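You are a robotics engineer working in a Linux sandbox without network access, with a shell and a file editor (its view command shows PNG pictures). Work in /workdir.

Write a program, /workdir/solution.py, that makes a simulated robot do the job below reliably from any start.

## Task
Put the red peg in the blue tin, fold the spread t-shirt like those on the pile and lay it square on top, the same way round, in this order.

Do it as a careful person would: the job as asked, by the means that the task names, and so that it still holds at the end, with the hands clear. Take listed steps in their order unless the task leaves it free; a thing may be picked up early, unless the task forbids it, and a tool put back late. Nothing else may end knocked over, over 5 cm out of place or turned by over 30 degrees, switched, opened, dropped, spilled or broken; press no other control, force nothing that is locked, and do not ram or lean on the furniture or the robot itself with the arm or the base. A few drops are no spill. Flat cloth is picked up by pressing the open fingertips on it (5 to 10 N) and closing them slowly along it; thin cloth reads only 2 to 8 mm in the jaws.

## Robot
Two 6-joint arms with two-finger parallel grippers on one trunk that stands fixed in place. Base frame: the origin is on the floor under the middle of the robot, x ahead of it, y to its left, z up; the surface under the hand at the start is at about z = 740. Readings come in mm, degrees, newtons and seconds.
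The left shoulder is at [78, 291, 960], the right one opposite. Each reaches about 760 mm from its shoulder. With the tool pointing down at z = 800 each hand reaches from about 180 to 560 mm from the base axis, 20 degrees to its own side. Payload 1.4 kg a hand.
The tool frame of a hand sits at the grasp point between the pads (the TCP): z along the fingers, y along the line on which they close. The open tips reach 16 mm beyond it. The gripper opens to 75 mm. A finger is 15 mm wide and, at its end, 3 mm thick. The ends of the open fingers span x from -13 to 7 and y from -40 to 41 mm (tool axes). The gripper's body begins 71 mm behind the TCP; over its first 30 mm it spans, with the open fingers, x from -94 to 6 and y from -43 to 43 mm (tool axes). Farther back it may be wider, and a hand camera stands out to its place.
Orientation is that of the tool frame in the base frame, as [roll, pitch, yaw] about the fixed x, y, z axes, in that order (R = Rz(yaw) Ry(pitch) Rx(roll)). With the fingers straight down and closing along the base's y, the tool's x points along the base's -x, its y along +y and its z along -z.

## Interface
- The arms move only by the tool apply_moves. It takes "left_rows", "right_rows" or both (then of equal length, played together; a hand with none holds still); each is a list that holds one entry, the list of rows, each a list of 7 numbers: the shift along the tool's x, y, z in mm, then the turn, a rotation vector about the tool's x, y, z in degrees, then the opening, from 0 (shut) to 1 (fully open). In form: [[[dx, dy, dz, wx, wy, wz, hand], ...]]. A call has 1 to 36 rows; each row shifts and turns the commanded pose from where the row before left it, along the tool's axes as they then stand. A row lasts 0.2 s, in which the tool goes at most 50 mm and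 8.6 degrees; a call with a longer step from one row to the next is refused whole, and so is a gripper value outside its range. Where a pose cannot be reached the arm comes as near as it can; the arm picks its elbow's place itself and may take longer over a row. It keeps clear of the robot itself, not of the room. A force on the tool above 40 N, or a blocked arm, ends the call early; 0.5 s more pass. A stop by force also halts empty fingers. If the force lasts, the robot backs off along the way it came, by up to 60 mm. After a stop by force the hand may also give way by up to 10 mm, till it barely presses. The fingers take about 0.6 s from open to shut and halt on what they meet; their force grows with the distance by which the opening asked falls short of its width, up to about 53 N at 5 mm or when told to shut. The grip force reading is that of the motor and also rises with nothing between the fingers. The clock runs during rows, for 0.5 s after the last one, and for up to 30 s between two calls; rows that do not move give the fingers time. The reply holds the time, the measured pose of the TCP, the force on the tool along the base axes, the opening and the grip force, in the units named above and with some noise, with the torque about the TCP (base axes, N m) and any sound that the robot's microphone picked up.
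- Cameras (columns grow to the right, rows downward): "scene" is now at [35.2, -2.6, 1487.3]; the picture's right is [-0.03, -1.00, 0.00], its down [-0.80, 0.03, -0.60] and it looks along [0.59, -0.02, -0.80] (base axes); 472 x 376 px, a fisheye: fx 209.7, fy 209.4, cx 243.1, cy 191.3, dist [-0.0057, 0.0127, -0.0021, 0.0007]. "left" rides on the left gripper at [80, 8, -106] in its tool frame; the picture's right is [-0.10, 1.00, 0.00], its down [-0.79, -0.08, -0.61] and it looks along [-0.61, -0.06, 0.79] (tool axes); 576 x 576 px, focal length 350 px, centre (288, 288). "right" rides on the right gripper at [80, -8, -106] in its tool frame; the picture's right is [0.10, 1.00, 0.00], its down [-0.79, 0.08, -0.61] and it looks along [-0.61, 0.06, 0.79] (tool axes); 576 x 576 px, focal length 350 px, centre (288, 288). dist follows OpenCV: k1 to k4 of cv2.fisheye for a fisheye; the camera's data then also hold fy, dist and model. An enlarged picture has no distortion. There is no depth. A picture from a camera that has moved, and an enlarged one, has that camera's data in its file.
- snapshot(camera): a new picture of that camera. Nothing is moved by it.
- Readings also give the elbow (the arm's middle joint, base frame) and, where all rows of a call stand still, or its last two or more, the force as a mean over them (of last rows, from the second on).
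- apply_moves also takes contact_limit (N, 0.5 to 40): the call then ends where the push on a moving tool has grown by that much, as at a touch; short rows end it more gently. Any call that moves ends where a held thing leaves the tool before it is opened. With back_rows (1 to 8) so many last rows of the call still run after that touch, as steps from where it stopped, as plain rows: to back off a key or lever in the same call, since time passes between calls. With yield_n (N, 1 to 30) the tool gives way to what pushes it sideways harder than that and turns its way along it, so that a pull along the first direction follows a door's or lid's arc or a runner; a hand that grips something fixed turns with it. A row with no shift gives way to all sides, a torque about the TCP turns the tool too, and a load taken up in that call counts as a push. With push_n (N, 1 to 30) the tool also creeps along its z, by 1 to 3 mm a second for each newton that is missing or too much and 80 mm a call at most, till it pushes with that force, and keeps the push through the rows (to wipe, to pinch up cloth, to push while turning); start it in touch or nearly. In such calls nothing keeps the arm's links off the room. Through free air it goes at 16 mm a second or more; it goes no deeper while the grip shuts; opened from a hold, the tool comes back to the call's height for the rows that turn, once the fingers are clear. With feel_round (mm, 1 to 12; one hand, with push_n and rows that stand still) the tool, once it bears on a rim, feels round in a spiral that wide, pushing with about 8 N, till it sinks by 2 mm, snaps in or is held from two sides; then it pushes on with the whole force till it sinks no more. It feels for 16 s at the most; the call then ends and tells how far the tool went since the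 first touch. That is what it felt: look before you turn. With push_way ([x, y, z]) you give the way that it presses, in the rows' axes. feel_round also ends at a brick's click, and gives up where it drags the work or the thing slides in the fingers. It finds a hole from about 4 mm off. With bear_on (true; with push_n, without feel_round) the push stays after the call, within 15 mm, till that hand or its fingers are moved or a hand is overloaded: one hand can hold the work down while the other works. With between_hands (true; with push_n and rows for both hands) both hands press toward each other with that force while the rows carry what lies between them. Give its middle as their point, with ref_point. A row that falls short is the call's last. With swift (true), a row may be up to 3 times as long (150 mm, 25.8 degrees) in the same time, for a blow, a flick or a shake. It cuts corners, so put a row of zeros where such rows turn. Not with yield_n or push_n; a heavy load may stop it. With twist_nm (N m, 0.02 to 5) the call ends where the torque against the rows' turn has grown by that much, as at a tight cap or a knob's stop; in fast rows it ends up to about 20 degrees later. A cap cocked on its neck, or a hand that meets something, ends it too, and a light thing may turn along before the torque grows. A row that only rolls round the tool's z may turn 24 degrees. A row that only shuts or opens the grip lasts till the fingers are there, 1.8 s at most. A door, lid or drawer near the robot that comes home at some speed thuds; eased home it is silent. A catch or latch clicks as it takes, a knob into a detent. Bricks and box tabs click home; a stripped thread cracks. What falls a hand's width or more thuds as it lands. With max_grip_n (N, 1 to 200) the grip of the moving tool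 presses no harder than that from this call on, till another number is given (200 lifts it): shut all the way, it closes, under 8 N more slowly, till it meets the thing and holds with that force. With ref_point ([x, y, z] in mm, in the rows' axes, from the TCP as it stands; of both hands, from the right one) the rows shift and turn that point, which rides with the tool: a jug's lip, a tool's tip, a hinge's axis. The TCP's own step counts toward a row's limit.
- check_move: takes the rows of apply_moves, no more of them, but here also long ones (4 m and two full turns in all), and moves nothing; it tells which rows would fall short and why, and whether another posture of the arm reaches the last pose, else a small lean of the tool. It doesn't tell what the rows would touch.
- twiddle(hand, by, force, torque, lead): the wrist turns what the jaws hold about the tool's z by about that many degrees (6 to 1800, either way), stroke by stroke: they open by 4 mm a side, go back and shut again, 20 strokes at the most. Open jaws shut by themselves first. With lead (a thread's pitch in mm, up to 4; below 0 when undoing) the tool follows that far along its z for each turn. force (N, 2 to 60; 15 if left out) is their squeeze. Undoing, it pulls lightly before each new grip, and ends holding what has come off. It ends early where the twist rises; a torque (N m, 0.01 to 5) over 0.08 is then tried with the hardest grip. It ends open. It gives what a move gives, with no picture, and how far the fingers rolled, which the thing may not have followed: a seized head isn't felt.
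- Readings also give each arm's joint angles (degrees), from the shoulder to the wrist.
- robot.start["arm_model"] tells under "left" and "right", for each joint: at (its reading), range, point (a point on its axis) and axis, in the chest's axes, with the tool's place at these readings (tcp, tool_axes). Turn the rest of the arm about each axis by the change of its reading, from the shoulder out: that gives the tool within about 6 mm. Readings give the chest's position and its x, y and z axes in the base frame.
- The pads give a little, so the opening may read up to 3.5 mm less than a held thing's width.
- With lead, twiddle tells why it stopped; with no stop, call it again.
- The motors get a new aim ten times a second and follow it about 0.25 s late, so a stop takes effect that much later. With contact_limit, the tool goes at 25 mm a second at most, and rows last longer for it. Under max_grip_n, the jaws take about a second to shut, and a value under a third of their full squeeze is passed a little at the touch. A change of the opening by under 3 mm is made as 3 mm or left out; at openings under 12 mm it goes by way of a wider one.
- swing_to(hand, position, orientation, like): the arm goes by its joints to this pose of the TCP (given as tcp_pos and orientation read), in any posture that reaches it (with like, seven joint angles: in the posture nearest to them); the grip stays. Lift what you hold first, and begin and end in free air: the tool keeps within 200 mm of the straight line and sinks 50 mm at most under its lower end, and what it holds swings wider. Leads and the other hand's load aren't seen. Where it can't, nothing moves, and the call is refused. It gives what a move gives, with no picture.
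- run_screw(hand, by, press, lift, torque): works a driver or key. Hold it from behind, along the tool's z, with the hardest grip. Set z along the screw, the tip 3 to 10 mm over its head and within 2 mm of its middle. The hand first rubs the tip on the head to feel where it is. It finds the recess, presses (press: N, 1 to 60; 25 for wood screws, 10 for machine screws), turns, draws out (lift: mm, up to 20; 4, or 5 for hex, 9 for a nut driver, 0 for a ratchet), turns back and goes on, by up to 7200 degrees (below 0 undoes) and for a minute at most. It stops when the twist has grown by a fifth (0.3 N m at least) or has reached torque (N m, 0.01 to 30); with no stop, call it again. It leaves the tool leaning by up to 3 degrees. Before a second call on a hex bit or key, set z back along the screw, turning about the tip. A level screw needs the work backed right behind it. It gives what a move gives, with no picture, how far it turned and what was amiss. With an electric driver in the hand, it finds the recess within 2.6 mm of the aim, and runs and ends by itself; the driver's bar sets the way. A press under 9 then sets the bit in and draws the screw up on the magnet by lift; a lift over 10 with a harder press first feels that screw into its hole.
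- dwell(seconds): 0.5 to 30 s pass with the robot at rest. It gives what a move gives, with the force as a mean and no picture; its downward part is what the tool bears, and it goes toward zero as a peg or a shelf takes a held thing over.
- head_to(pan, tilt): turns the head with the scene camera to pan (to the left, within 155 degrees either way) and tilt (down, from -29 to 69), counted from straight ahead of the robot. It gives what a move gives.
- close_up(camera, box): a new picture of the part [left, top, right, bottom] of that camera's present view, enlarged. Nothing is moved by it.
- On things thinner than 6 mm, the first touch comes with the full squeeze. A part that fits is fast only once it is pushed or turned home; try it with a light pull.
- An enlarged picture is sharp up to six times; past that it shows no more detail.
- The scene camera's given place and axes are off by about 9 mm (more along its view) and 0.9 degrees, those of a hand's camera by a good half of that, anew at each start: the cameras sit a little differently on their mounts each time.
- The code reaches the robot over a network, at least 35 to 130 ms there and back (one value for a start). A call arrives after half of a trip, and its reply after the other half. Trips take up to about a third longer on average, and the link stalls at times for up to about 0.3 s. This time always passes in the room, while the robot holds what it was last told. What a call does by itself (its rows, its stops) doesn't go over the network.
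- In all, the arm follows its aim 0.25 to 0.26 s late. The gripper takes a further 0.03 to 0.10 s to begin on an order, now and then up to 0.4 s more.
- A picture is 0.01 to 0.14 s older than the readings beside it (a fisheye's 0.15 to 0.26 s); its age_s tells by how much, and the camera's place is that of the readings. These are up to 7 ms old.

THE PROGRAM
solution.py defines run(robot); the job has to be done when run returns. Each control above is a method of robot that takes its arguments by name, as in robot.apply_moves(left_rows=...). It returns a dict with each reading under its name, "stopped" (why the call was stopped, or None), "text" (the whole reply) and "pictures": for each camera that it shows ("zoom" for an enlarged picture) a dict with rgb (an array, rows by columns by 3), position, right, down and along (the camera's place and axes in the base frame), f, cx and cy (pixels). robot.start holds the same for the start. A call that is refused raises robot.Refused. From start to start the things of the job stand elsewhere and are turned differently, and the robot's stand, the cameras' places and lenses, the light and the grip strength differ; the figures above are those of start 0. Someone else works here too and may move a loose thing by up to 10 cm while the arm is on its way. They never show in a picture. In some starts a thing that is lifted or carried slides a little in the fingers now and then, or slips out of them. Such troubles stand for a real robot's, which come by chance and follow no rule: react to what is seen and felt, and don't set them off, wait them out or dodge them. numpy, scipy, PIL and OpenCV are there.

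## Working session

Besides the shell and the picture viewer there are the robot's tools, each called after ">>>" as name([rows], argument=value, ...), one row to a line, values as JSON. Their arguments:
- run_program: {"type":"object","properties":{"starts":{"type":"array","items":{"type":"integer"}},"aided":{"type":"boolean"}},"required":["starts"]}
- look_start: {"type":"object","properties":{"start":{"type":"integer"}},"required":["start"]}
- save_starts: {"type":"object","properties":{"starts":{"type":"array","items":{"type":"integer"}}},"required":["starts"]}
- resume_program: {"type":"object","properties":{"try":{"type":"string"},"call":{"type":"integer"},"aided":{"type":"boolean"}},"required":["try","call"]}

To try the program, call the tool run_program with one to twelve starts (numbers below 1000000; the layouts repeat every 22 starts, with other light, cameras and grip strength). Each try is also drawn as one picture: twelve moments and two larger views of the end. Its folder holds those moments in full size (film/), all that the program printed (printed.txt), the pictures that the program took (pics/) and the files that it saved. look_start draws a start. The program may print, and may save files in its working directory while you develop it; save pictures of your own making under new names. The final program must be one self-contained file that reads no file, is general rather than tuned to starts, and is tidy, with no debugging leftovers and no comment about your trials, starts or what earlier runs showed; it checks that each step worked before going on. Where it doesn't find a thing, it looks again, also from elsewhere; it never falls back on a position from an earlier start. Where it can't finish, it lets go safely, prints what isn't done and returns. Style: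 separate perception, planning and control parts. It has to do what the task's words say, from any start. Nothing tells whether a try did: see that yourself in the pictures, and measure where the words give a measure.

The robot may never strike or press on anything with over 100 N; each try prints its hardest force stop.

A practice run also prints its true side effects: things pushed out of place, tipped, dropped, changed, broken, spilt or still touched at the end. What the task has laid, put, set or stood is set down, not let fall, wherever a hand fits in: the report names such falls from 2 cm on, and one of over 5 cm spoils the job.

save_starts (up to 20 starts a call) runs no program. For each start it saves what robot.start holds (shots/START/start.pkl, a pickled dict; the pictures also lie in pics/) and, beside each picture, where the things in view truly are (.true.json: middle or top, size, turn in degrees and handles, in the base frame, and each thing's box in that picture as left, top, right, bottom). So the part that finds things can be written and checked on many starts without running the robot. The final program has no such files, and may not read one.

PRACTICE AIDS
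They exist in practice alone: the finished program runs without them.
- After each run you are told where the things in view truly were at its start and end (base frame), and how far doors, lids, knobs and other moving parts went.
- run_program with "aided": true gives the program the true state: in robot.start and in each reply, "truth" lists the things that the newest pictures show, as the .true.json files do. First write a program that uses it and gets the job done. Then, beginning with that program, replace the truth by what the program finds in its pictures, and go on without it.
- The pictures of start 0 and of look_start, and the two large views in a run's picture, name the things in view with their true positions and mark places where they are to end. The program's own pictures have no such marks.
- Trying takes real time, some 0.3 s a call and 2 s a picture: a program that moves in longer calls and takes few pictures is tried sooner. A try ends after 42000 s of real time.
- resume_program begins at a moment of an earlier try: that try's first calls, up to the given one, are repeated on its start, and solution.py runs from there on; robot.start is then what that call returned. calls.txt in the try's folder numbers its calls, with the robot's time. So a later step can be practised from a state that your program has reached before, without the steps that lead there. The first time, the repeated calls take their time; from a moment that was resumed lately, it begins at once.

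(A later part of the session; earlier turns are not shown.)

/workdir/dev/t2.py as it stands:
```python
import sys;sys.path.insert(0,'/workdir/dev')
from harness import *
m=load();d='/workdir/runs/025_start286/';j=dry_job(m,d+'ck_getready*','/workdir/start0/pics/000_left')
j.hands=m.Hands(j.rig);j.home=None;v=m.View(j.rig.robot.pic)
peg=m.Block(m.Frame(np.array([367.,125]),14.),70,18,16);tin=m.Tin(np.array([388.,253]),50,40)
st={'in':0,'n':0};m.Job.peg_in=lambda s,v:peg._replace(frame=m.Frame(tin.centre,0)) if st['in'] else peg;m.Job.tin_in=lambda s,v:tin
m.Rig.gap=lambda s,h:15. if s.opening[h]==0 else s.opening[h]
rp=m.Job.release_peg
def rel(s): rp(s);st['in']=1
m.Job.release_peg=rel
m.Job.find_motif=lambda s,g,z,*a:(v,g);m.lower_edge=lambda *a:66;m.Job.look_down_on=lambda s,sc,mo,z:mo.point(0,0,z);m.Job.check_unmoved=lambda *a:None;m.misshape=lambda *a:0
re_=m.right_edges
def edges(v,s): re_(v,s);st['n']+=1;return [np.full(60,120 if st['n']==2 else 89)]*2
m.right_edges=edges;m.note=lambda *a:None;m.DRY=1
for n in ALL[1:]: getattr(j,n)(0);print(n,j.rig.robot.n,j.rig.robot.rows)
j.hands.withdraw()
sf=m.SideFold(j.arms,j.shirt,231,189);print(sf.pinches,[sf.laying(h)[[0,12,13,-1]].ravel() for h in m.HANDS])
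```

```bash
cd /workdir; cat dev/src/40_control.py
```

```text
# ======================================================================
# Control
# ======================================================================

class Rig:
    """Moves the hands along paths of true poses, making up for the joints' errors."""

    # How far a joint trails its command: so many degrees, and more for each N m of load.
    DRAG = np.array([0.2, 0.1, 0.1, 0.7, 0.35, 1.4])
    DRAG_PER_LOAD = np.array([0.0, 0.12, 0.12, 0.6, 0.0, 0.0])

    def __init__(self, robot):
        self.robot, self.reading = robot, robot.start
        self.arms = {hand: Arm(robot.start, hand) for hand in HANDS}
        self.aim = {hand: self.joints(hand) for hand in HANDS}      # true joint angles
        self.command = {hand: self.arms[hand].pose(self.aim[hand]) for hand in HANDS}
        self.sense = {hand: np.zeros(6) for hand in HANDS}          # of each joint's last motion
        self.opening = {hand: min(self.gap(hand), FULL_OPENING) for hand in HANDS}

    def call(self, name, **arguments):
        try:
            reply = getattr(self.robot, name)(**arguments)
        except self.robot.Refused as refusal:
            raise Trouble(f"the robot refused {name}: {refusal}") from refusal
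        if "left_tcp_pos" in reply:
            self.reading = reply
        return reply

    def joints(self, hand):
        return np.array(self.reading[hand + "_joint angles"], float)[Arm.USED]

    def true_joints(self, hand):
        return self.joints(hand) + self.arms[hand].error(self.joints(hand))

    def pose(self, hand):
        return self.arms[hand].pose(self.true_joints(hand))

    def aimed(self, hand):
        return self.arms[hand].pose(self.aim[hand])

    def held_up(self, hand):
        """How far the fingertips stand above their aim."""
        return self.pose(hand).tip[2] - self.aimed(hand).tip[2]

    def gap(self, hand):
        return self.reading[hand + "_finger_gap"]

    def anchor(self, hand, pose=None):
        """Send a free hand to an absolute pose, after which its command is known exactly."""
        arm = self.arms[hand]
        aim = self.aim[hand] if pose is None else arm.solve(pose)[0]
        joints = aim - arm.error(aim)
        command = arm.pose(joints)
        self.call("swing_to", hand=hand, like=np.insert(joints, 2, 0).tolist(),
                  position=(command.tip - command.axes @ FINGERTIPS).tolist(),
                  orientation=Rotation.from_matrix(command.axes).as_euler("xyz", degrees=True).tolist())
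        self.sense[hand] = np.clip((joints - self.joints(hand)) / self.drag(hand, aim), -1, 1)
        self.aim[hand], self.command[hand] = aim, command

    def drag(self, hand, joints):
        return self.DRAG + self.DRAG_PER_LOAD * abs(self.arms[hand].loads(joints))

    def commands(self, hand, aims):
        """The joint commands that bring an arm to these true angles, one after the other."""
        arm, sense, senses = self.arms[hand], self.sense[hand], []
        for step in np.diff(aims, axis=0, prepend=self.aim[hand][None]):
            sense = np.clip(sense + step / 0.25, -1, 1)
            senses.append(sense)
        joints = aims - arm.error(aims) + np.array(senses) * self.drag(hand, aims)
        return np.clip(joints, arm.limits[:, 0], arm.limits[:, 1]), sense

    def rows(self, aims, openings):
        """Rows for joint paths of equal length, split where a step would be too long."""
        paths, senses, pieces = {}, {}, 1
        for hand, path in aims.items():
            joints, senses[hand] = self.commands(hand, path)
            joints = np.r_[[self.arms[hand].solve(self.command[hand])[0]], joints]
            pose = self.arms[hand].pose(joints)
            shift = norm(np.diff(pose.tip, axis=0))
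            twist = norm(turn_vector(inverse(pose.axes[:-1]) @ pose.axes[1:]))
            pieces = np.maximum(pieces, np.ceil(np.maximum(shift / 45, twist / 8.2))).astype(int)
            paths[hand] = np.c_[joints, np.r_[self.opening[hand], openings[hand]]]
        marks = np.concatenate([i + np.arange(1, n + 1) / n for i, n in enumerate(pieces)])
        rows, ends = {}, {}
        for hand, path in paths.items():
            path = np.stack([np.interp(marks, np.arange(len(path)), c) for c in path.T], 1)
            pose, last = self.arms[hand].pose(path[:, :6]), self.command[hand]
            axes = np.r_[[last.axes], pose.axes]
            centres = np.r_[[last.tip], pose.tip] - axes @ FINGERTIPS
            back = inverse(axes[:-1])
            rows[hand] = np.c_[apply(back, np.diff(centres, axis=0)), turn_vector(back @ axes[1:]),
                               np.clip(path[:, 6] / FULL_OPENING, 0, 1)]
            ends[hand] = Pose(pose.tip[-1], pose.axes[-1]), senses[hand]
        return rows, ends

    def play(self, aims, opening=None, **options):
        """Run the arms through true joint angles, a row each; opening in mm, one or one a row."""
        count = len(next(iter(aims.values())))
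        openings = {hand: np.broadcast_to(self.opening[hand] if opening is None else opening, count)
                    for hand in aims}
        rows, ends = self.rows(aims, openings)
        for first in range(0, len(next(iter(rows.values()))), 36):
            reply = self.call("apply_moves", **options, **{
                hand + "_rows": [part[first:first + 36].tolist()] for hand, part in rows.items()})
            short = [line for line in reply["text"].splitlines() if "out of reach" in line]
            if reply["stopped"] or short:
                for hand in aims:
                    self.aim[hand] = self.true_joints(hand)
                    self.command[hand] = self.arms[hand].pose(self.joints(hand))
                raise Trouble("a move ended early: " + (reply["stopped"] or short[0]))
        for hand in aims:
            self.command[hand], self.sense[hand] = ends[hand]
            self.aim[hand], self.opening[hand] = aims[hand][-1], openings[hand][-1]

    def solve(self, paths):
        aims = {}
        for hand, path in paths.items():
            aims[hand], margin = self.arms[hand].reach(path)
            if np.min(margin) < -5:
                raise Trouble(f"the {hand} hand cannot reach where it should go")
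        return aims

    def follow(self, paths, opening=None, **options):
        self.play(self.solve(paths), opening, **options)

    def shift(self, offsets, rows, opening=None, **options):
        """Move hands straight by these offsets in so many rows."""
        shares = np.arange(1, rows + 1)[:, None] / rows
        poses = {hand: self.aimed(hand) for hand in offsets}
        self.follow({hand: Pose(pose.tip + shares * offsets[hand], np.stack([pose.axes] * rows))
                     for hand, pose in poses.items()}, opening, **options)

    def travel(self, goals, opening=None, rows=2, **options):
        """Move hands to poses in so many rows or more, never lower than the start or the goal."""
        ends = self.solve(goals)
        rows = max(rows, *(int(np.ceil(abs(end - self.aim[hand]).max() / 6)) for hand, end in ends.items()))
        shares = np.arange(1, rows + 1)[:, None] / rows
        aims = {}
        for hand, end in ends.items():
            path = self.arms[hand].pose(self.aim[hand] + shares * (end - self.aim[hand]))
            floor = min(self.aimed(hand).tip[2], goals[hand].tip[2])
            aims[hand] = self.arms[hand].solve(path._replace(
                tip=at_height(path.tip, np.maximum(path.tip[:, 2], floor))))[0]
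        self.play(aims, opening, **options)

    def settle(self, hands, tolerance=2.0):
        """Nudge free hands until their fingertips are over the places aimed at."""
        goals = {hand: self.aim[hand] for hand in hands}
        nudges = {hand: np.zeros(6) for hand in hands}
        for _ in range(3):
            off = [hand for hand in hands
                   if norm((self.pose(hand).tip - self.arms[hand].pose(goals[hand]).tip)[:2]) > tolerance]
            if not off:
                break
            for hand in off:
                nudges[hand] += 0.8 * (goals[hand] - self.true_joints(hand))
            self.play({hand: (goals[hand] + nudges[hand])[None] for hand in off})


class Hands:
    """The moves by which the hands come to their work, hold cloth and leave it."""

    HOVER = 25.0            # the fingertips' height over a place before they go down on it
    PRESS_DEPTH = 11.0      # aiming so far under the cloth presses on it with 5 to 10 N
    CLOTH_GAP = 1.0         # the jaws read at least this with cloth between them

    def __init__(self, rig):
        self.rig, self.arms = rig, rig.arms

    def park(self, *hands):
        self.rig.travel({hand: park_pose(self.arms[hand]) for hand in hands or HANDS})

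    def withdraw(self):
        """Lift the hands clear and park them afresh, wherever a move has left them."""
        rig = self.rig
        for hand in HANDS:
            with suppress(Trouble):
                if rig.aimed(hand).tip[2] < PLATFORM_Z:
                    rig.travel({hand: above(self.arms[hand], rig.aimed(hand), 85)}, rows=3)
        for hand in HANDS:
            with suppress(Trouble):
                self.park(hand)
            rig.anchor(hand, park_pose(self.arms[hand]))

    def lower(self, hand, pose, height):
        """Come down on a pose from so high; tells how far something holds the hand up."""
        self.rig.travel({hand: raised(pose, height)})
        self.rig.settle([hand])
        self.rig.shift({hand: -height * UP}, 4)
        return self.rig.held_up(hand)

    def hover(self, paths, opening):
        """Bring the open fingertips just over the starts of these paths, one hand after the other."""
        starts = {hand: part(path, 0) for hand, path in paths.items()}
        for hand in sorted(starts, reverse=True):
            self.rig.travel({hand: above(self.arms[hand], starts[hand], 65)}, opening, max_grip_n=200)
        self.rig.travel({hand: above(self.arms[hand], pose, self.HOVER) for hand, pose in starts.items()})
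        self.rig.settle(list(paths))

    def pinch(self, paths, opening, deeper):
        """Pinch the cloth at the starts of the paths, and lift it as far as their third rows."""
        depth = self.PRESS_DEPTH + deeper
        self.rig.travel({hand: raised(part(path, 0), -depth) for hand, path in paths.items()}, rows=3)
        note("pressed", {hand: (self.rig.pose(hand).tip - self.rig.aimed(hand).tip, self.rig.reading[hand + "_contact_force"][2]) for hand in paths})
        closing = np.r_[np.arange(opening - 9, 0, -9), np.zeros(4)]
        moves = {hand: part(path, np.r_[np.zeros(len(closing), int), 1, 2]) for hand, path in paths.items()}
        for move in moves.values():
            move.tip[:-2, 2] -= depth + np.linspace(0.3, 2.1, len(closing))
        self.rig.follow(moves, np.r_[closing, 0, 0])
        note("pinched", {hand: (self.rig.pose(hand).tip - self.rig.aimed(hand).tip, self.rig.gap(hand)) for hand in paths})

    def check_grip(self, least_gaps=None):
        for hand in HANDS:
            if self.rig.gap(hand) < (least_gaps or {}).get(hand, self.CLOTH_GAP):
                raise Trouble(f"the {hand} hand does not hold the cloth")

    @contextmanager
    def holding(self, fold, deeper, least_gaps=None):
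        """Pinch the cloth for a fold; if anything goes wrong while it is held, lay it back."""
        try:
            self.pinch(fold.paths, fold.opening, deeper)
            self.check_grip(least_gaps)
            yield
        except Trouble:
            with suppress(Trouble):
                self.go_back(fold, 0)
            self.let_go(HANDS)
            raise

    def carry(self, fold, start=3):
        """Follow a fold's paths from this row on; at each stop make up for how far the hands stray."""
        trims = {hand: np.zeros((2, 3)) for hand in HANDS}
        for first, last in zip((start, *fold.stops), (*fold.stops, None)):
            self.check_grip()
            moves = {hand: part(path, np.s_[first:last]) for hand, path in fold.paths.items()}
            ramp = np.minimum(np.arange(1, len(moves["left"].tip) + 1) / 2, 1)[:, None]
            self.rig.follow({hand: move._replace(tip=move.tip + trims[hand][0] + ramp * trims[hand][1])
                             for hand, move in moves.items()})
            line = unit(moves["right"].tip[-1] - moves["left"].tip[-1])
            for hand, move in moves.items():
                stray = move.tip[-1] - self.rig.pose(hand).tip
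                trims[hand] = np.array([trims[hand].sum(0), 0.8 * (stray - line * dot(stray, line))])
            note("carried", {hand: (self.rig.pose(hand).tip - move.tip[-1], self.rig.gap(hand)) for hand, move in moves.items()})

    def go_back(self, fold, row):
        """Go back along a fold's paths as far as this row."""
        now = np.argmin(sum(norm(path.tip - self.rig.aimed(hand).tip) for hand, path in fold.paths.items()))
        self.rig.follow({hand: part(path, np.r_[now:row:-1, row]) for hand, path in fold.paths.items()})

    def let_go(self, hands, away=0 * UP):
        """Open the fingers a little and draw them out of the cloth, ending so far aside."""
        self.rig.shift({hand: 1.2 * UP for hand in hands}, 3, 20)
        moves, shares = {}, np.array([[0.3], [0.65], [1.0]])
        for hand in hands:
            pose = self.rig.aimed(hand)
            tips = pose.tip + shares * (away - 30 * pose.axes[:, 2]) + shares ** 2 * 25 * UP
            moves[hand] = Pose(tips, np.stack([pose.axes] * len(tips)))
        self.rig.follow(moves)

    def stroke(self, hand, path):
        """Come down beside the pile with shut fingers, feel for the table, push along the path and park."""
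        rig, arm, start = self.rig, self.arms[hand], part(path, 0)
        rig.travel({hand: above(arm, start, 85)}, 0)
        rig.travel({hand: start._replace(tip=at_height(start.tip, TABLE_Z - 1))}, rows=5)
        felt = rig.pose(hand).tip[2] - TABLE_Z
        note("beside", felt)
        if felt > 15:
            raise Trouble("the fingers met something beside the pile")
        path = raised(path, felt)
        rig.follow({hand: path})
        rig.travel({hand: above(arm, part(path, -1), 85)}, rows=3)
        self.park(hand)


class Eyes:
    """Takes pictures and places their cameras where the calibration found them."""

    def __init__(self, rig):
        self.rig = rig
        self.scene_error = np.zeros(6)
        self.shifts = {hand: np.zeros(3) for hand in HANDS}
        self.mounts = {hand: np.eye(3) for hand in HANDS}
        self.fisheye = None

    def aim_head(self, pan, tilt):
        self.rig.call("head_to", pan=pan, tilt=tilt)
        self.fisheye = self.rig.call("snapshot", camera="scene")["pictures"]["scene"]

    def scene(self, points, margin=8):
        """An enlarged view of the part of the scene that holds these points."""
        pixels = fisheye_pixels(self.fisheye, points)
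        middle, half = (pixels.max(0) + pixels.min(0)) / 2, np.ptp(pixels, axis=0).max() / 2 + margin
        size = np.array(self.fisheye["rgb"].shape[1::-1])
        box = np.r_[np.clip(middle - max(half, 30), 0, size), np.clip(middle + max(half, 30), 0, size)]
        view = View(self.rig.call("close_up", camera="scene", box=box.astype(int).tolist())["pictures"]["zoom"])
        return self.corrected(view)

    def corrected(self, view):
        view.origin = view.origin + self.scene_error[:3]
        view.axes = turn(self.scene_error[3:]) @ view.axes
        return view

    def shot(self, hand):
        """A hand's picture with its camera as given."""
        view = View(self.rig.call("snapshot", camera=hand)["pictures"][hand])
        joints = self.rig.joints(hand)
        read = self.rig.arms[hand].pose(joints)
        return Shot(joints, (view.origin - read.tip) @ read.axes, read.axes.T @ view.axes, view)

    def hand(self, hand):
        shot, pose = self.shot(hand), self.rig.pose(hand)
        axes = pose.axes @ self.mounts[hand]
        shot.view.origin = pose.tip + axes @ (shot.origin + self.shifts[hand])
        shot.view.axes = axes @ shot.axes
        return shot.view
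```

```bash
cd /workdir; cat dev/src/50_job.py; cat dev/harness.py dev/press.py dev/build.py dev/rep2.py
```

```text
# ======================================================================
# The job
# ======================================================================

WORK_AREA = np.array([[x, y, TABLE_Z] for x in (180, 850) for y in (-800, 450)], float)
LEFT_AREA = np.array([[x, y, TABLE_Z] for x in (180, 850) for y in (-400, 500)], float)
HEAD_AIMS = ((-15, 58), (-25, 55), (-5, 55))        # pan and tilt
LOOKOUTS = np.array([[x, y, TABLE_Z] for x in (400, 600) for y in (350, 150)], float)
PEG_GAPS = (9.0, 24.0)                  # between which the jaws read with the peg in them
ALL_LAYERS = 3.9                        # the least that they read with the hem and the chest
EXTRA_LENGTH = 5.0                      # by which the pile is longer than its rounded ends show
ROUNDING = 5.5                          # by which its side lies beyond the edge that shows
# How far the right fold may show beyond that edge, seen aslant, at each hand's end of the held shirt.
MOST_OVERHANG = {"left": 26.0, "right": 31.0}


def around(points, margin):
    """The corners of a level box that holds the points with a margin."""
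    low, high = points.min(0) - margin, points.max(0) + margin
    return np.array([[x, y, points[0, 2]] for x in (low[0], high[0]) for y in (low[1], high[1])])


class Job:
    """The steps of the job. Each is told how many attempts at it have failed."""

    def __init__(self, robot):
        self.rig = Rig(robot)
        self.arms, self.hands, self.eyes = self.rig.arms, Hands(self.rig), Eyes(self.rig)
        self.table = self.tin = self.pile = None
        self.shirt = self.motif = self.spread = self.doubled = None
        self.laid = None            # the frame in which the print has been laid on the pile
        self.work_place = None      # the frame to which the pile is slid for the fold
        self.home = None            # the frame in which it belongs, once it has been slid

    def persist(self, step, attempts=3):
        for failed in range(attempts):
            try:
                return step(failed)
            except Trouble as trouble:
                note("TROUBLE", step.__name__, trouble)
                self.hands.withdraw()
                if failed == attempts - 1:
                    raise

    # ---- getting to know the scene ----

    def get_ready(self, failed):
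        """Find the table and the shirts, and calibrate the arms and cameras on the spread one."""
        rig, eyes = self.rig, self.eyes
        eyes.aim_head(*HEAD_AIMS[failed])
        for hand in HANDS:
            rig.anchor(hand, park_pose(self.arms[hand]))
        wide = eyes.scene(WORK_AREA)
        table = find_table(wide)
        spread, piled = find_shirts(wide, table)
        scene = eyes.scene(wide.on_level(spread, CLOTH_Z))
        border = smoothed(border_round(scene, wide.on_level(centroid_of(spread), CLOTH_Z)))
        self.trace_shirt(scene, border)
        shots = {hand: self.survey(hand) for hand in HANDS}
        eyes.scene_error, eyes.mounts, misfit = calibrate(self.arms, shots, eyes.shifts, scene, border)
        note("calibrated", misfit, eyes.scene_error, eyes.shifts, [a.offset for a in self.arms.values()])
        for hand in HANDS:
            rig.aim[hand] = rig.true_joints(hand)
        if misfit > 2:
            raise Trouble("the cameras do not agree on where the shirt lies")
        self.trace_shirt(eyes.corrected(scene), border)
        self.table = find_table(eyes.corrected(wide))
        self.pile = self.measure_pile(wide.on_level(piled, TABLE_Z + 30))
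        note("shirt", self.spread, self.shirt.length, self.shirt.half_width, self.shirt.half_span, self.shirt.print_at, "pile", self.pile)

    def survey(self, hand):
        """A hand's pictures of the shirt's edge from varied poses."""
        shots = [self.eyes.shot(hand)]
        for pose in survey_poses(self.arms[hand], self.shirt, self.spread, shots[0]):
            self.rig.travel({hand: pose}, FULL_OPENING)
            self.rig.call("dwell", seconds=0.5)
            shots.append(self.eyes.shot(hand))
        self.hands.park(hand)
        self.eyes.shifts[hand] = fingertip_shift(shots, self.rig.gap(hand))
        return shots

    def trace_shirt(self, view, border):
        points = view.on_level(border, CLOTH_Z)
        self.spread = shirt_frame(points)
        print_at = self.spread.local(view.on_level(find_print(view, border), CLOTH_Z))[0]
        self.shirt = Shirt(self.spread.local(points), print_at)
        self.motif = Motif(view, self.spread.moved(print_at))

    def find_motif(self, guess, z):
        """A view of the print that should lie near the frame guess, and its frame there."""
        for reach, swing in ((60, 36), (132, 60)):
            view = self.eyes.scene(around(guess.point([0], [0], z), reach + 110))
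            frame, likeness = self.motif.locate(view, guess, z, reach, swing)
            note("motif", guess.local(frame.origin), frame.heading - guess.heading, likeness)
            if likeness > Motif.LIKE:
                return view, frame
        raise Trouble("a shirt's print is not to be seen")

    def look_down_on(self, scene, motif, z):
        """The true place of a print that the scene view shows, from the right hand's view of it."""
        guess = motif.point(0, 0, z)
        self.rig.travel({"right": lookout(self.arms["right"], motif.point(45, 0, z), 300)})
        self.rig.call("dwell", seconds=0.5)
        view = self.eyes.hand("right")
        self.hands.park("right")
        seen, likeness = self.motif.locate(view, motif, z, 45, 6)
        middle = crossing([(scene, scene.pixels(guess)), (view, view.pixels(seen.point(0, 0, z)))])
        note("print", guess, middle, likeness, seen.heading - motif.heading)
        if likeness < Motif.LIKE:
            raise Trouble("the hand's camera does not find the print on the pile")
        return middle

    def measure_pile(self, rough):
        """The pile's top shirt; its print gives its height, from two cameras, and its way round."""
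        z = rough[0, 2]
        scene = self.eyes.scene(rough, 10)
        motif = self.motif.locate(scene, Frame(centroid_of(rough), 0.0), z, 90, 180)[0]
        top = self.look_down_on(scene, motif, z)[2]
        return measure_slab(scene, self.motif.locate(scene, motif, top, 30, 6)[0], top)

    def track_pile(self, guess):
        """Find the pile near the frame guess."""
        u, v, by = self.pile.print_at
        motif = self.find_motif(guess.moved(u, v, by), self.pile.top)[1]
        self.pile = self.pile._replace(frame=motif.moved(by=-by).moved(-u, -v))

    def room(self):
        table = Outline(self.table)
        near_edge = self.spread.origin[0] + table.distance(self.spread.origin)
        return Room(table, near_edge, self.tin, Outline(slab_corners(self.pile)))

    # ---- the peg ----

    def peg_in(self, view):
        chest = self.spread.point(self.shirt.print_at + np.array([-85, -85, 60, 60]), [-70, 70, 70, -70])
        prints = view.covered_by(chest) | view.covered_by(slab_corners(self.pile))
        return find_peg(view, view.covered_by(self.table) & ~prints)

    def tin_in(self, view):
        return find_tin(view, view.covered_by(self.table), self.tin)

    def seek(self, find, name):
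        """Look for a thing with the head, then with the left hand from one place after another."""
        self.hands.park("left")
        thing = find(self.eyes.scene(LEFT_AREA))
        for point in LOOKOUTS:
            if thing is None:
                self.rig.travel({"left": lookout(self.arms["left"], point, 330)})
                thing = find(self.eyes.hand("left")) or find(self.eyes.scene(LEFT_AREA))
        if thing is None:
            raise Trouble(f"the {name} is not to be seen")
        return thing

    def approach(self, thing, find, name, pose_at, heights, opening=None):
        """Come down over a thing by the hand's camera; start over where it has moved."""
        for _ in range(4):
            for height in heights:
                self.rig.travel({"left": above(self.arms["left"], pose_at(thing), height)}, opening)
                seen = find(self.eyes.hand("left"))
                note(name, thing, "->", seen)
                if seen is None or norm(seen.centre - thing.centre) > 20:
                    break
                thing = seen
            else:
                return thing
            self.rig.travel({"left": above(self.arms["left"], pose_at(thing), heights[0])})
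            thing = seen or self.seek(find, name)
        raise Trouble(f"the {name} does not stay in its place")

    def holds_peg(self):
        return self.rig.opening["left"] == 0 and PEG_GAPS[0] < self.rig.gap("left") < PEG_GAPS[1]

    def peg_is_in(self, peg):
        return peg is not None and norm(peg.centre - self.tin.centre) < 0.6 * self.tin.radius

    def take_peg(self, peg):
        """Pick the peg up; returns it as it lay."""
        def grasp(found):
            return plan_peg(self.arms["left"], found, self.tin)[0]

        peg = self.approach(peg, self.peg_in, "peg", grasp, (90, 35), 50)
        if self.hands.lower("left", grasp(peg), 28) > 9:
            raise Trouble("the fingers came down on the peg")
        note("at peg", self.rig.held_up("left"))
        self.rig.shift({"left": 0 * UP}, 1, 0, max_grip_n=20)
        self.rig.shift({"left": 15 * UP}, 1)
        if not self.holds_peg():
            self.rig.shift({"left": -15 * UP}, 2)
            self.release_peg()
            raise Trouble("the fingers missed the peg")
        return peg

    def release_peg(self):
        self.rig.shift({"left": 0 * UP}, 1, min(self.rig.gap("left") + 14, FULL_OPENING), max_grip_n=200)
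        self.rig.shift({"left": 50 * UP}, 2)
        self.rig.travel({"left": above(self.arms["left"], self.rig.aimed("left"), 40)})

    def put_peg(self, peg):
        """Set the peg down in the tin, or else back where it lay."""
        def over(tin):
            return plan_peg(self.arms["left"], peg, tin)[1]

        try:
            self.rig.shift({"left": 60 * UP}, 2)
            self.tin = self.approach(self.tin, self.tin_in, "tin", over, (75, 55))
            if not self.holds_peg():
                raise Trouble("the peg slipped out of the fingers")
            if self.hands.lower("left", over(self.tin), 50) > 16:
                raise Trouble("the peg met the tin's rim")
            note("at tin", self.rig.held_up("left"))
        except Trouble:
            self.hands.withdraw()
            if self.holds_peg():
                self.hands.lower("left", raised(plan_peg(self.arms["left"], peg, self.tin)[0], 3), 75)
                self.release_peg()
            raise
        self.release_peg()

    def peg_to_tin(self, failed):
        self.tin = self.seek(self.tin_in, "tin")
        peg = self.seek(self.peg_in, "peg")
        if not self.peg_is_in(peg):
            self.put_peg(self.take_peg(peg))
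            view = self.eyes.hand("left")
            self.tin, peg = self.tin_in(view) or self.tin, self.peg_in(view)
            note("in tin", self.tin, peg)
            if not self.peg_is_in(peg):
                raise Trouble("the peg is not in the tin")
        self.hands.park("left")

    # ---- the shirt ----

    def check_unmoved(self, motif, z):
        """Make sure, with the hands over the cloth, that its print still lies in the frame motif."""
        if norm(self.find_motif(motif, z)[1].origin - motif.origin) > 8:
            raise Trouble("the shirt has moved")

    def fold_half(self, failed):
        """Fold the hem under the chest."""
        shirt, length = self.shirt, self.pile.length + EXTRA_LENGTH
        motif = self.find_motif(self.spread.moved(shirt.print_at), CLOTH_Z)[1]
        self.spread = motif.moved(-shirt.print_at)
        view = self.eyes.scene(self.spread.point(*shirt.outline.points.T))
        ruffled = misshape(view, self.spread, shirt.outline)
        note("misshape", ruffled)
        if ruffled > 25:
            raise Trouble("the shirt does not lie spread out")
        self.track_pile(self.pile.frame)
        half_fold = HalfFold(self.arms, shirt, length)
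        side_fold = SideFold(self.arms, shirt, length, self.pile.width)
        self.doubled, self.work_place = plan_places(
            half_fold, side_fold, shirt, self.spread, self.pile, self.room())
        fold = half_fold.plan(self.spread, self.doubled)
        self.hands.hover(fold.paths, fold.opening)
        self.check_unmoved(motif, CLOTH_Z)
        with self.hands.holding(fold, 2.0 * failed):
            self.hands.carry(fold)
        self.hands.let_go(HANDS, -10 * toward(self.doubled.heading))
        self.hands.park()
        peek(self, self.doubled.moved(110), True, 170, 1.8, "piece")
        self.find_doubled()

    def find_doubled(self):
        """Measure the doubled shirt; returns its length and how far up it the print lies."""
        chest, z = self.shirt.length - self.shirt.print_at, CLOTH_Z + 3
        view, motif = self.find_motif(self.doubled.moved(self.pile.length - chest), z)
        print_at = lower_edge(view, motif, z, np.r_[65:100:5])
        note("doubled", motif.moved(-print_at), print_at + chest, [lower_edge(view, motif, z, [v]) for v in (-90, 90)])
        if abs(print_at + chest - self.pile.length - EXTRA_LENGTH) > 25:
            raise Trouble("the shirt is not doubled to the length of the pile")
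        self.doubled = motif.moved(-print_at)
        return print_at + chest, print_at

    def shove_pile(self, goal, way, tolerance):
        """Slide the pile into the frame goal, which lies to the left (way 1) or right (-1)."""
        self.track_pile(self.pile.frame)
        middle = self.pile.length / 2
        shove, goal = Shove(self.arms["right"], self.pile, self.room().near_edge), goal.moved(middle)
        for _ in range(8):
            start = self.pile.frame.moved(middle)
            if shove.error(start, goal) < tolerance:
                return
            stroke = shove.first_stroke(start, goal, way, tolerance)
            path, end = shove.path(start, *stroke)
            self.pile = self.pile._replace(frame=between(start, end, 0.5, 0).moved(-middle))
            self.hands.stroke("right", path)
            self.track_pile(end.moved(-middle))
            note("stroke", int(np.sign(stroke[2])), arc_between(start, end), "did", arc_between(start, self.pile.frame.moved(middle)), "at", stroke[0], shove.contact[np.sign(stroke[2])], "left", shove.error(self.pile.frame.moved(middle), goal))
            shove.learn(stroke[2], end, self.pile.frame.moved(middle))
        if shove.error(self.pile.frame.moved(middle), goal) > tolerance + 12:
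            raise Trouble("the pile does not slide to its place")

    def fetch_pile(self, failed):
        """Bring the pile within reach of both hands."""
        self.home = self.home or self.pile.frame
        note("truth", truth(self))
        self.shove_pile(self.work_place, 1, 22)
        peek(self, self.pile.frame.moved(self.pile.length / 2), True, 160, 0.9, "pile", self.pile.top, self.pile)

    def pile_edges(self):
        return right_edges(self.eyes.scene(around(slab_corners(self.pile), 45)), self.pile)

    def overhanging(self, bare):
        """The hands at whose end the laid shirt's right fold lies too far beyond the pile's bare edge."""
        edges = self.pile_edges()
        note("edge", [np.percentile(e, [10, 50, 90]) - bare if len(e) else None for e in edges])
        peek(self, self.pile.frame.moved(self.pile.length / 2), True, 160, 0.9, "held%.0f" % self.rig.reading["clock"], self.pile.top + 15, self.pile)
        inspect(self)
        return [hand for hand, edge in zip(HANDS, edges) if np.sum(edge > bare + MOST_OVERHANG[hand]) > 8]

    def fold_sides(self, failed):
        """Fold both sides under while laying the shirt on the pile."""
        self.track_pile(self.pile.frame)
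        edges = np.concatenate(self.pile_edges())
        inspect(self)
        if len(edges) < 20:
            raise Trouble("the pile's right edge is not to be seen")
        bare, (length, print_at) = np.median(edges), self.find_doubled()
        note("bare", bare)
        side_fold = SideFold(self.arms, self.shirt, length, 2 * (bare + ROUNDING))
        target = self.pile.frame.moved((self.pile.length - length) / 2)
        wider = dict.fromkeys(HANDS, 0.0)
        fold = side_fold.plan(self.doubled, target, self.pile.top, wider)
        self.hands.hover(fold.paths, fold.opening)
        self.check_unmoved(self.doubled.moved(print_at), CLOTH_Z + 3)
        with self.hands.holding(fold, 2.0 * failed, {"right": ALL_LAYERS} if failed < 2 else None):
            self.hands.carry(fold)
            for _ in range(3):
                too_wide = self.overhanging(bare)
                if not too_wide:
                    break
                wider.update({hand: wider[hand] - 7 for hand in too_wide})
                self.hands.go_back(fold, fold.stops[0])
                fold = side_fold.plan(self.doubled, target, self.pile.top, wider)
                self.hands.carry(fold, fold.stops[0] - 1)
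        self.laid = target.moved(print_at)
        self.hands.let_go(["left"])
        self.hands.park("left")
        self.rig.follow({"right": side_fold.leaning_over(self.rig.aimed("right"), target)})
        self.hands.let_go(["right"])
        self.hands.park("right")
        note("released", self.overhanging(bare))

    def find_laid(self, failed):
        """From now on the pile is followed by the print of its new top shirt."""
        pile, z = self.pile, self.pile.top + 25
        scene, motif = self.find_motif(self.laid, z)
        middle = self.look_down_on(scene, motif, z)
        note("packet print off", self.laid.local(middle), motif.heading - self.laid.heading, middle[2] - pile.top)
        peek(self, pile.frame.moved(pile.length / 2), True, 160, 0.9, "packet", middle[2] - 12, pile)
        self.pile = pile._replace(top=middle[2], print_at=(
            *pile.frame.local(middle), motif.heading - pile.frame.heading))

    def check_laid(self):
        u, v, by = self.pile.print_at
        if norm(self.laid.local(self.pile.frame.point(u, v))) > 25 or abs(by) > 15:
            raise Trouble("the shirt does not lie square on the pile")

    def return_pile(self, failed):
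        self.shove_pile(self.home, -1, 12)
        self.home = None
        peek(self, self.pile.frame.moved(self.pile.length / 2), True, 160, 0.9, "final", self.pile.top - 12, self.pile)


def run(robot):
    job = Job(robot)
    undone = ["putting the peg in the tin", "folding the shirt and laying it on the pile"]
    try:
        job.persist(job.get_ready, len(HEAD_AIMS))
        job.persist(job.peg_to_tin, 5)
        undone.pop(0)
        for step in (job.fold_half, job.fetch_pile, job.fold_sides, job.find_laid):
            job.persist(step)
        job.check_laid()
    except Trouble as trouble:
        print(f"Not done: {'; '.join(undone)} ({trouble}).")
    if job.home is not None:
        try:
            job.persist(job.return_pile)
        except Trouble as trouble:
            print(f"Not done: sliding the pile back to its place ({trouble}).")
"""development wrapper: loads src/*.py, logs to a file, keeps checkpoints"""
import glob,os,pickle,time,sys,types,traceback,numpy as np,cv2
np.set_printoptions(precision=1,suppress=True,linewidth=220,legacy='1.25')
def load():
    m=types.ModuleType('prog');sys.modules['prog']=m
    src=''.join(open(f).read() for f in sorted(glob.glob('/workdir/dev/src/*.py')))
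    exec(compile(src,'prog','exec'),m.__dict__);m.T0=time.time();m.JOB=None;m.REC=[];m.NP=0
    import linecache;linecache.cache['prog']=(len(src),None,src.splitlines(True),'prog')
    def fmt(a):
        if isinstance(a,dict): return '{'+' '.join(f'{k[0]}:{fmt(v)}' for k,v in a.items())+'}'
        if isinstance(a,(tuple,list)): return '('+' '.join(fmt(v) for v in a)+')'
        if isinstance(a,(float,np.floating)): return '%.2f'%a if abs(a)<3 else '%.1f'%a
        return str(a)
    def note(*a):
        with open('log.txt','a') as f: f.write('t=%s w=%.0f '%(m.JOB.rig.reading['clock'] if m.JOB else '',time.time()-m.T0)+' '.join(fmt(v) for v in a)+'\n')
    def peek(job,frame,flat=False,size=270,ratio=.6,name=None,z=748.,slab=None):
        if getattr(m,'DRY',0): return
        u,v=np.meshgrid([-size,size],[-size*ratio,size*ratio]);P=frame.point(u.ravel(),v.ravel(),z)
        if not flat: P=np.r_[P,frame.point(np.array([-size,size]),np.zeros(2),1050)]
        view=job.eyes.scene(P,0);m.NP+=1;rgb=m.LAST
        if flat:
            U,V=np.meshgrid(np.arange(size,-size,-1.),np.arange(size*ratio,-size*ratio,-1.),indexing='ij')
            uv=np.float32(view.pixels(frame.point(U,V,z))-.5);rgb=cv2.remap(rgb,uv[...,0],uv[...,1],cv2.INTER_LINEAR)
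            for k in range(-5,6):
                a=int(size+k*50);b=int(size*ratio+k*50);cv2.line(rgb,(0,a),(8,a),(255,255,255));cv2.line(rgb,(b,0),(b,8),(255,255,255))
            if slab is not None:
                c=frame.local(m.slab_corners(slab));cv2.polylines(rgb,[np.int32(np.c_[size*ratio-c[:,1],size-c[:,0]])],True,(0,255,255))
        cv2.imwrite((name or 'peek%02d'%m.NP)+'.png',rgb[...,::-1])
    def truth(job):
        if getattr(m,'DRY',0) or 'truth' not in job.rig.reading: return ''
        return sorted([(*t['centre'],t['yaw']+90) for t in job.rig.call('snapshot',camera='scene').get('truth',[]) if 'folded' in t['name'] and 'centre' in t],key=lambda t:-t[2])
    m.truth=truth
    def true_packet(job):
        T=job.rig.call('snapshot',camera='scene')['truth'];p=max([t for t in T if 'folded' in t['name'] and 'centre' in t],key=lambda t:t['centre'][2],default=None)
        if p and p['centre'][2]>765: m.TP=m.Frame(np.array(p['centre'][:2]),p['yaw']+90)
        G=getattr(m,'TP',None) or job.pile.frame.moved(job.pile.length/2)
        for t in T:
            if t['name']=='yellow t-shirt':
                c=G.local(np.array(t['corners']));c=c[np.argsort(np.arctan2(c[:,1],c[:,0]))]
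                note('TRUE' if hasattr(m,'TP') else 'TRUE?','neck',G.local(np.array(t['neck'])).round().astype(int).tolist(),'NR FR FL NL',c.round().astype(int).tolist(),'own',G.local(np.array(t['own_corners'])).round().astype(int).tolist(),int(t['top_z']),t['lies_open'])
    m.true_packet=true_packet
    def inspect(job,name='above'):
        if getattr(m,'DRY',0): return
        rig,pile=job.rig,job.pile;F=pile.frame.moved(pile.length/2);z=pile.top+18
        if 'truth' in rig.reading: true_packet(job)
        if not getattr(m,'MOSAIC',0): return
        U,V=np.meshgrid(np.arange(160,-160,-1.),np.arange(144,-144,-1.),indexing='ij');P=F.point(U,V,z);acc=np.zeros(U.shape+(3,));W=np.zeros(U.shape)+1e-30
        for u,v in ((-70,0),(30,-60),(130,0),(30,60)):
            try: rig.travel({'right':m.lookout(job.arms['right'],F.point(u,v,z),250)},75)
            except m.Trouble: continue
            view=job.eyes.hand('right');uv=np.float32(view.pixels(P)-.5);rgb=cv2.remap(m.LAST,uv[...,0],uv[...,1],cv2.INTER_LINEAR)*1.
            ok=(uv.min(-1)>0)&(uv.max(-1)<575)&((uv[...,1]<255)|(abs(uv[...,0]-300)<45)&(uv[...,1]<330));w=ok*np.exp(-((U-u)**2+(V-v)**2)/1500)
            rgb*=200/max(np.percentile(rgb[ok&(abs(U)<100)&(abs(V)<80)][:,0],60),20);acc+=rgb*w[...,None];W+=w
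        job.hands.park('right');rgb=np.uint8(np.clip(acc/W[...,None],0,255));c=F.local(m.slab_corners(pile._replace(frame=F.moved(-114.5),length=229,width=189)))
        for a in c: cv2.drawMarker(rgb,(int(144-a[1]),int(160-a[0])),(0,255,255),cv2.MARKER_CROSS,30)
        cv2.imwrite(name+'.png',rgb[...,::-1])
    m.inspect=inspect
    play=m.Rig.play
    def played(self,aims,*a,**k):
        try: play(self,aims,*a,**k)
        except m.Trouble:
            note('STOP',{h:(self.pose(h).tip,self.reading[h+'_contact_force']) for h in aims});raise
        if not getattr(m,'DRY',0):
            with open('track.txt','a') as f:
                for h in aims: print(int(h=='left'),self.reading['clock'],*np.round(np.r_[self.arms[h].solve(self.command[h])[0],self.joints(h),self.sense[h],self.arms[h].loads(self.joints(h)),self.gap(h)],2),file=f)
    m.Rig.play=played
    call=m.Rig.call
    def logged(self,name,**k):
        t,c=time.time(),self.reading['clock'];r=call(self,name,**k)
        if not getattr(m,'DRY',0):
            extra=[l for l in r['text'].splitlines() if not l.startswith(('left_','right_','clock','chest','head '))]
            with open('calls.log','a') as f: f.write('%s t=%.1f dt=%.1f real=%.0f rows=%s %s\n'%(name,self.reading['clock'],self.reading['clock']-c,time.time()-t,[len(v[0]) for a,v in k.items() if a.endswith('_rows')],' | '.join(extra)[:400]))
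        return r
    m.Rig.call=logged
    init=m.View.__init__
    def keep(self,pic): m.LAST=pic['rgb'];init(self,pic)
    m.View.__init__=keep
    m.note=note;m.peek=peek;m.record=lambda *a:(m.REC.append(a),pickle.dump(m.REC,open('rec.pkl','wb')))
    return m
def key(r): return (r['clock'],tuple(r['left_tcp_pos']),tuple(r['right_tcp_pos']))
def save(m,job,name):
    job.rig.call('dwell',seconds=.5)
    r=job.rig.robot;job.rig.robot=None;rd=job.rig.reading;job.rig.reading={k:v for k,v in rd.items() if k!='pictures'}
    pickle.dump(job,open(f'ck_{name}_{rd["clock"]}.pkl','wb'));job.rig.robot=r;m.note('checkpoint',name)
def begin(m,robot):
    if robot.start['clock']<.5: m.JOB=m.Job(robot);return m.JOB,None
    best=None
    for f in glob.glob('/workdir/runs/*/ck_*.pkl'):
        if abs(float(f.split('_')[-1][:-4])-robot.start['clock'])>1.5: continue
        j=pickle.load(open(f,"rb"));d=sum(np.abs(np.subtract(j.rig.reading[h+'_joint angles'],robot.start[h+'_joint angles'])).sum() for h in m.HANDS)+abs(j.rig.reading['clock']-robot.start['clock'])
        if best is None or d<best[0]: best=(d,j,f)
    d,j,f=best;j.rig.robot=robot;j.rig.reading=robot.start;m.JOB=j;m.note('resumed',f,d)
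    return j,f.split('_')[-2]
def steps(m,robot,names):
    job,done=begin(m,robot)
    try:
        for n in names[[x.replace('_','') for x in names].index(done)+1 if done else 0:]:
            job.persist(getattr(job,n),3);save(m,job,n.replace('_',''))
    except Exception as e:
        m.note(traceback.format_exc());print('FAILED',repr(e)[:300])
ALL=['get_ready','peg_to_tin','fold_half','fetch_pile','fold_sides','find_laid','return_pile']
def start_number():
    import re;return int(re.search(r'start(\d+)',os.getcwd()).group(1))
def pic(f):
    import json;d=json.load(open(f+'.json'));d['rgb']=cv2.imread(f+'.png')[...,::-1].copy();return d
class DryRobot:
    """kinematic stand-in: the joints are where they are aimed; every picture is the given one"""
    def __init__(s,m,job,picture): s.m,s.job,s.pic,s.n,s.rows=m,job,picture,0,0
    def __getattr__(s,name):
        def call(**k):
            s.n+=1;s.rows+=max([len(v[0]) for a,v in k.items() if a.endswith('_rows') and isinstance(v,list)]+[0])
            return dict(text='',stopped=None,pictures={c:s.pic for c in ('zoom','scene','left','right')})
        return call
def dry_job(m,ck,picture):
    m.Slab.__new__.__defaults__=(0,)
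    j=pickle.load(open(glob.glob(ck)[0],'rb'));j.rig.robot=DryRobot(m,j,pic(picture));m.JOB=j;m.DRY=1
    m.Rig.true_joints=lambda s,h:s.aim[h];m.Rig.joints=lambda s,h:s.aim[h]-s.arms[h].error(s.aim[h])
    m.note=lambda *a:print('   ',*a);os.chdir('/tmp');return j
from harness import *
def press(m,job,top):
    rig=job.rig;F=job.pile.frame.moved(job.pile.length/2);arm=job.arms['right']
    for u,v in ((-80,-70),(-80,65),(60,65),(60,-70)):
        p=m.hand_pose(arm,F.point(u,v,top+8),F.heading,pitch=(25,30),roll=(0,15),floor=top)
        rig.travel({'right':m.above(arm,p,65)},0);rig.travel({'right':p},rows=4);f=rig.reading['right_contact_force'][2];h=rig.held_up('right')
        rig.travel({'right':m.above(arm,p,65)},rows=3);m.note('press',u,v,f,h)
    job.hands.park('right');m.note('edge');m.inspect(job);m.peek(job,F,True,160,.9,'pressed',job.pile.top-12,job.pile._replace(top=top))
"""src/*.py -> a self-contained program without the development hooks"""
import glob,re,sys
src=''.join(open(f).read().rstrip('\n')+'\n\n' for f in sorted(glob.glob('/workdir/dev/src/*.py')))
src=re.sub(r'(?m)^ +(note|peek|inspect)\(.*\n','',src)
src=re.sub(r'\n+(# =====+\n# \w)',r'\n\n\n\1',src).rstrip('\n')+'\n'
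compile(src,'solution','exec');open(sys.argv[1],'w').write(src)
print(len(src.splitlines()),'lines; longest',max(map(len,src.splitlines())))
import sys,glob,re,subprocess
ds=sorted(glob.glob('/workdir/runs/%s_*'%sys.argv[1]))
for d in ds:
    L=[l.split(' ',2)[-1].strip() for l in open(d+'/log.txt')];g=lambda k:[l for l in L if l.startswith(k)]
    gaps=[re.findall(r'\] ([\d.]+)\)',l) for l in g('pinched')+g('carried')[-1:]]
    print(d.split('start')[1],'len',*[l.split(') ')[1].split()[0] for l in g('doubled')][-1:],'gaps',' '.join('/'.join('%.1f'%float(x) for x in a) for a in gaps),'strokes',len(g('stroke')),*g('bare'),*[l[13:] for l in g('packet print')],*[t[:90] for t in g('TROUBLE')],*g('Traceback'))
    E=[' '.join(re.findall(r'None|-?\d+(?=\.)',l)) for l in g('edge')];T=g('TRUE')[1:]
    for k,e in enumerate(E):
        if k<len(T):
            n=[int(x) for x in re.findall(r'-?\d+',T[k])]
            print('   neck %d %d NR %d %d FR %d %d FL %d %d NL %d %d top %d |'%(*n[:10],n[18]),e)
        else: print('   ',e)
subprocess.run(['python3','/workdir/dev/show.py','6','0.8']+[d+'/'+(sys.argv[2] if len(sys.argv)>2 else 'packet')+'.png' for d in ds])
```

```bash
cd /workdir; sed -i 's/^j.hands=m.Hands(j.rig);j.home=None;/j.pile=j.pile._replace(print_at=(j.pile.print_at,0,0));j.hands=m.Hands(j.rig);j.home=None;/' dev/t2.py; time python3 dev/t2.py 2>&1 | tail -20; df -h /workdir | tail -1; ls runs | tail -15
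```

```text
peg_to_tin 24 51
fold_half 36 182
fetch_pile 51 312
fold_sides 80 540
find_laid 80 540
return_pile 95 684
{'left': (20.0, 98.5), 'right': (168.62519270370996, 100.5)} [array([ 94.6, 375.1, -85.5, 195. , -85.5, 177. ,  81.5,  18. ]), array([ 81.6, 357.9, -91.5, 184.8, -91.5, 166.8,  64.3,  18. ])]
/dev/vda        252G  2.6G   79G   4% /
025_start299
025_start302
025_start303
026_start308
026_start310
026_start312
026_start313
026_start315
026_start318
026_start320
026_start322
026_start323
026_start324
026_start326
026_start327
real	0m10.743s
user	0m10.158s
sys	0m0.738s
```

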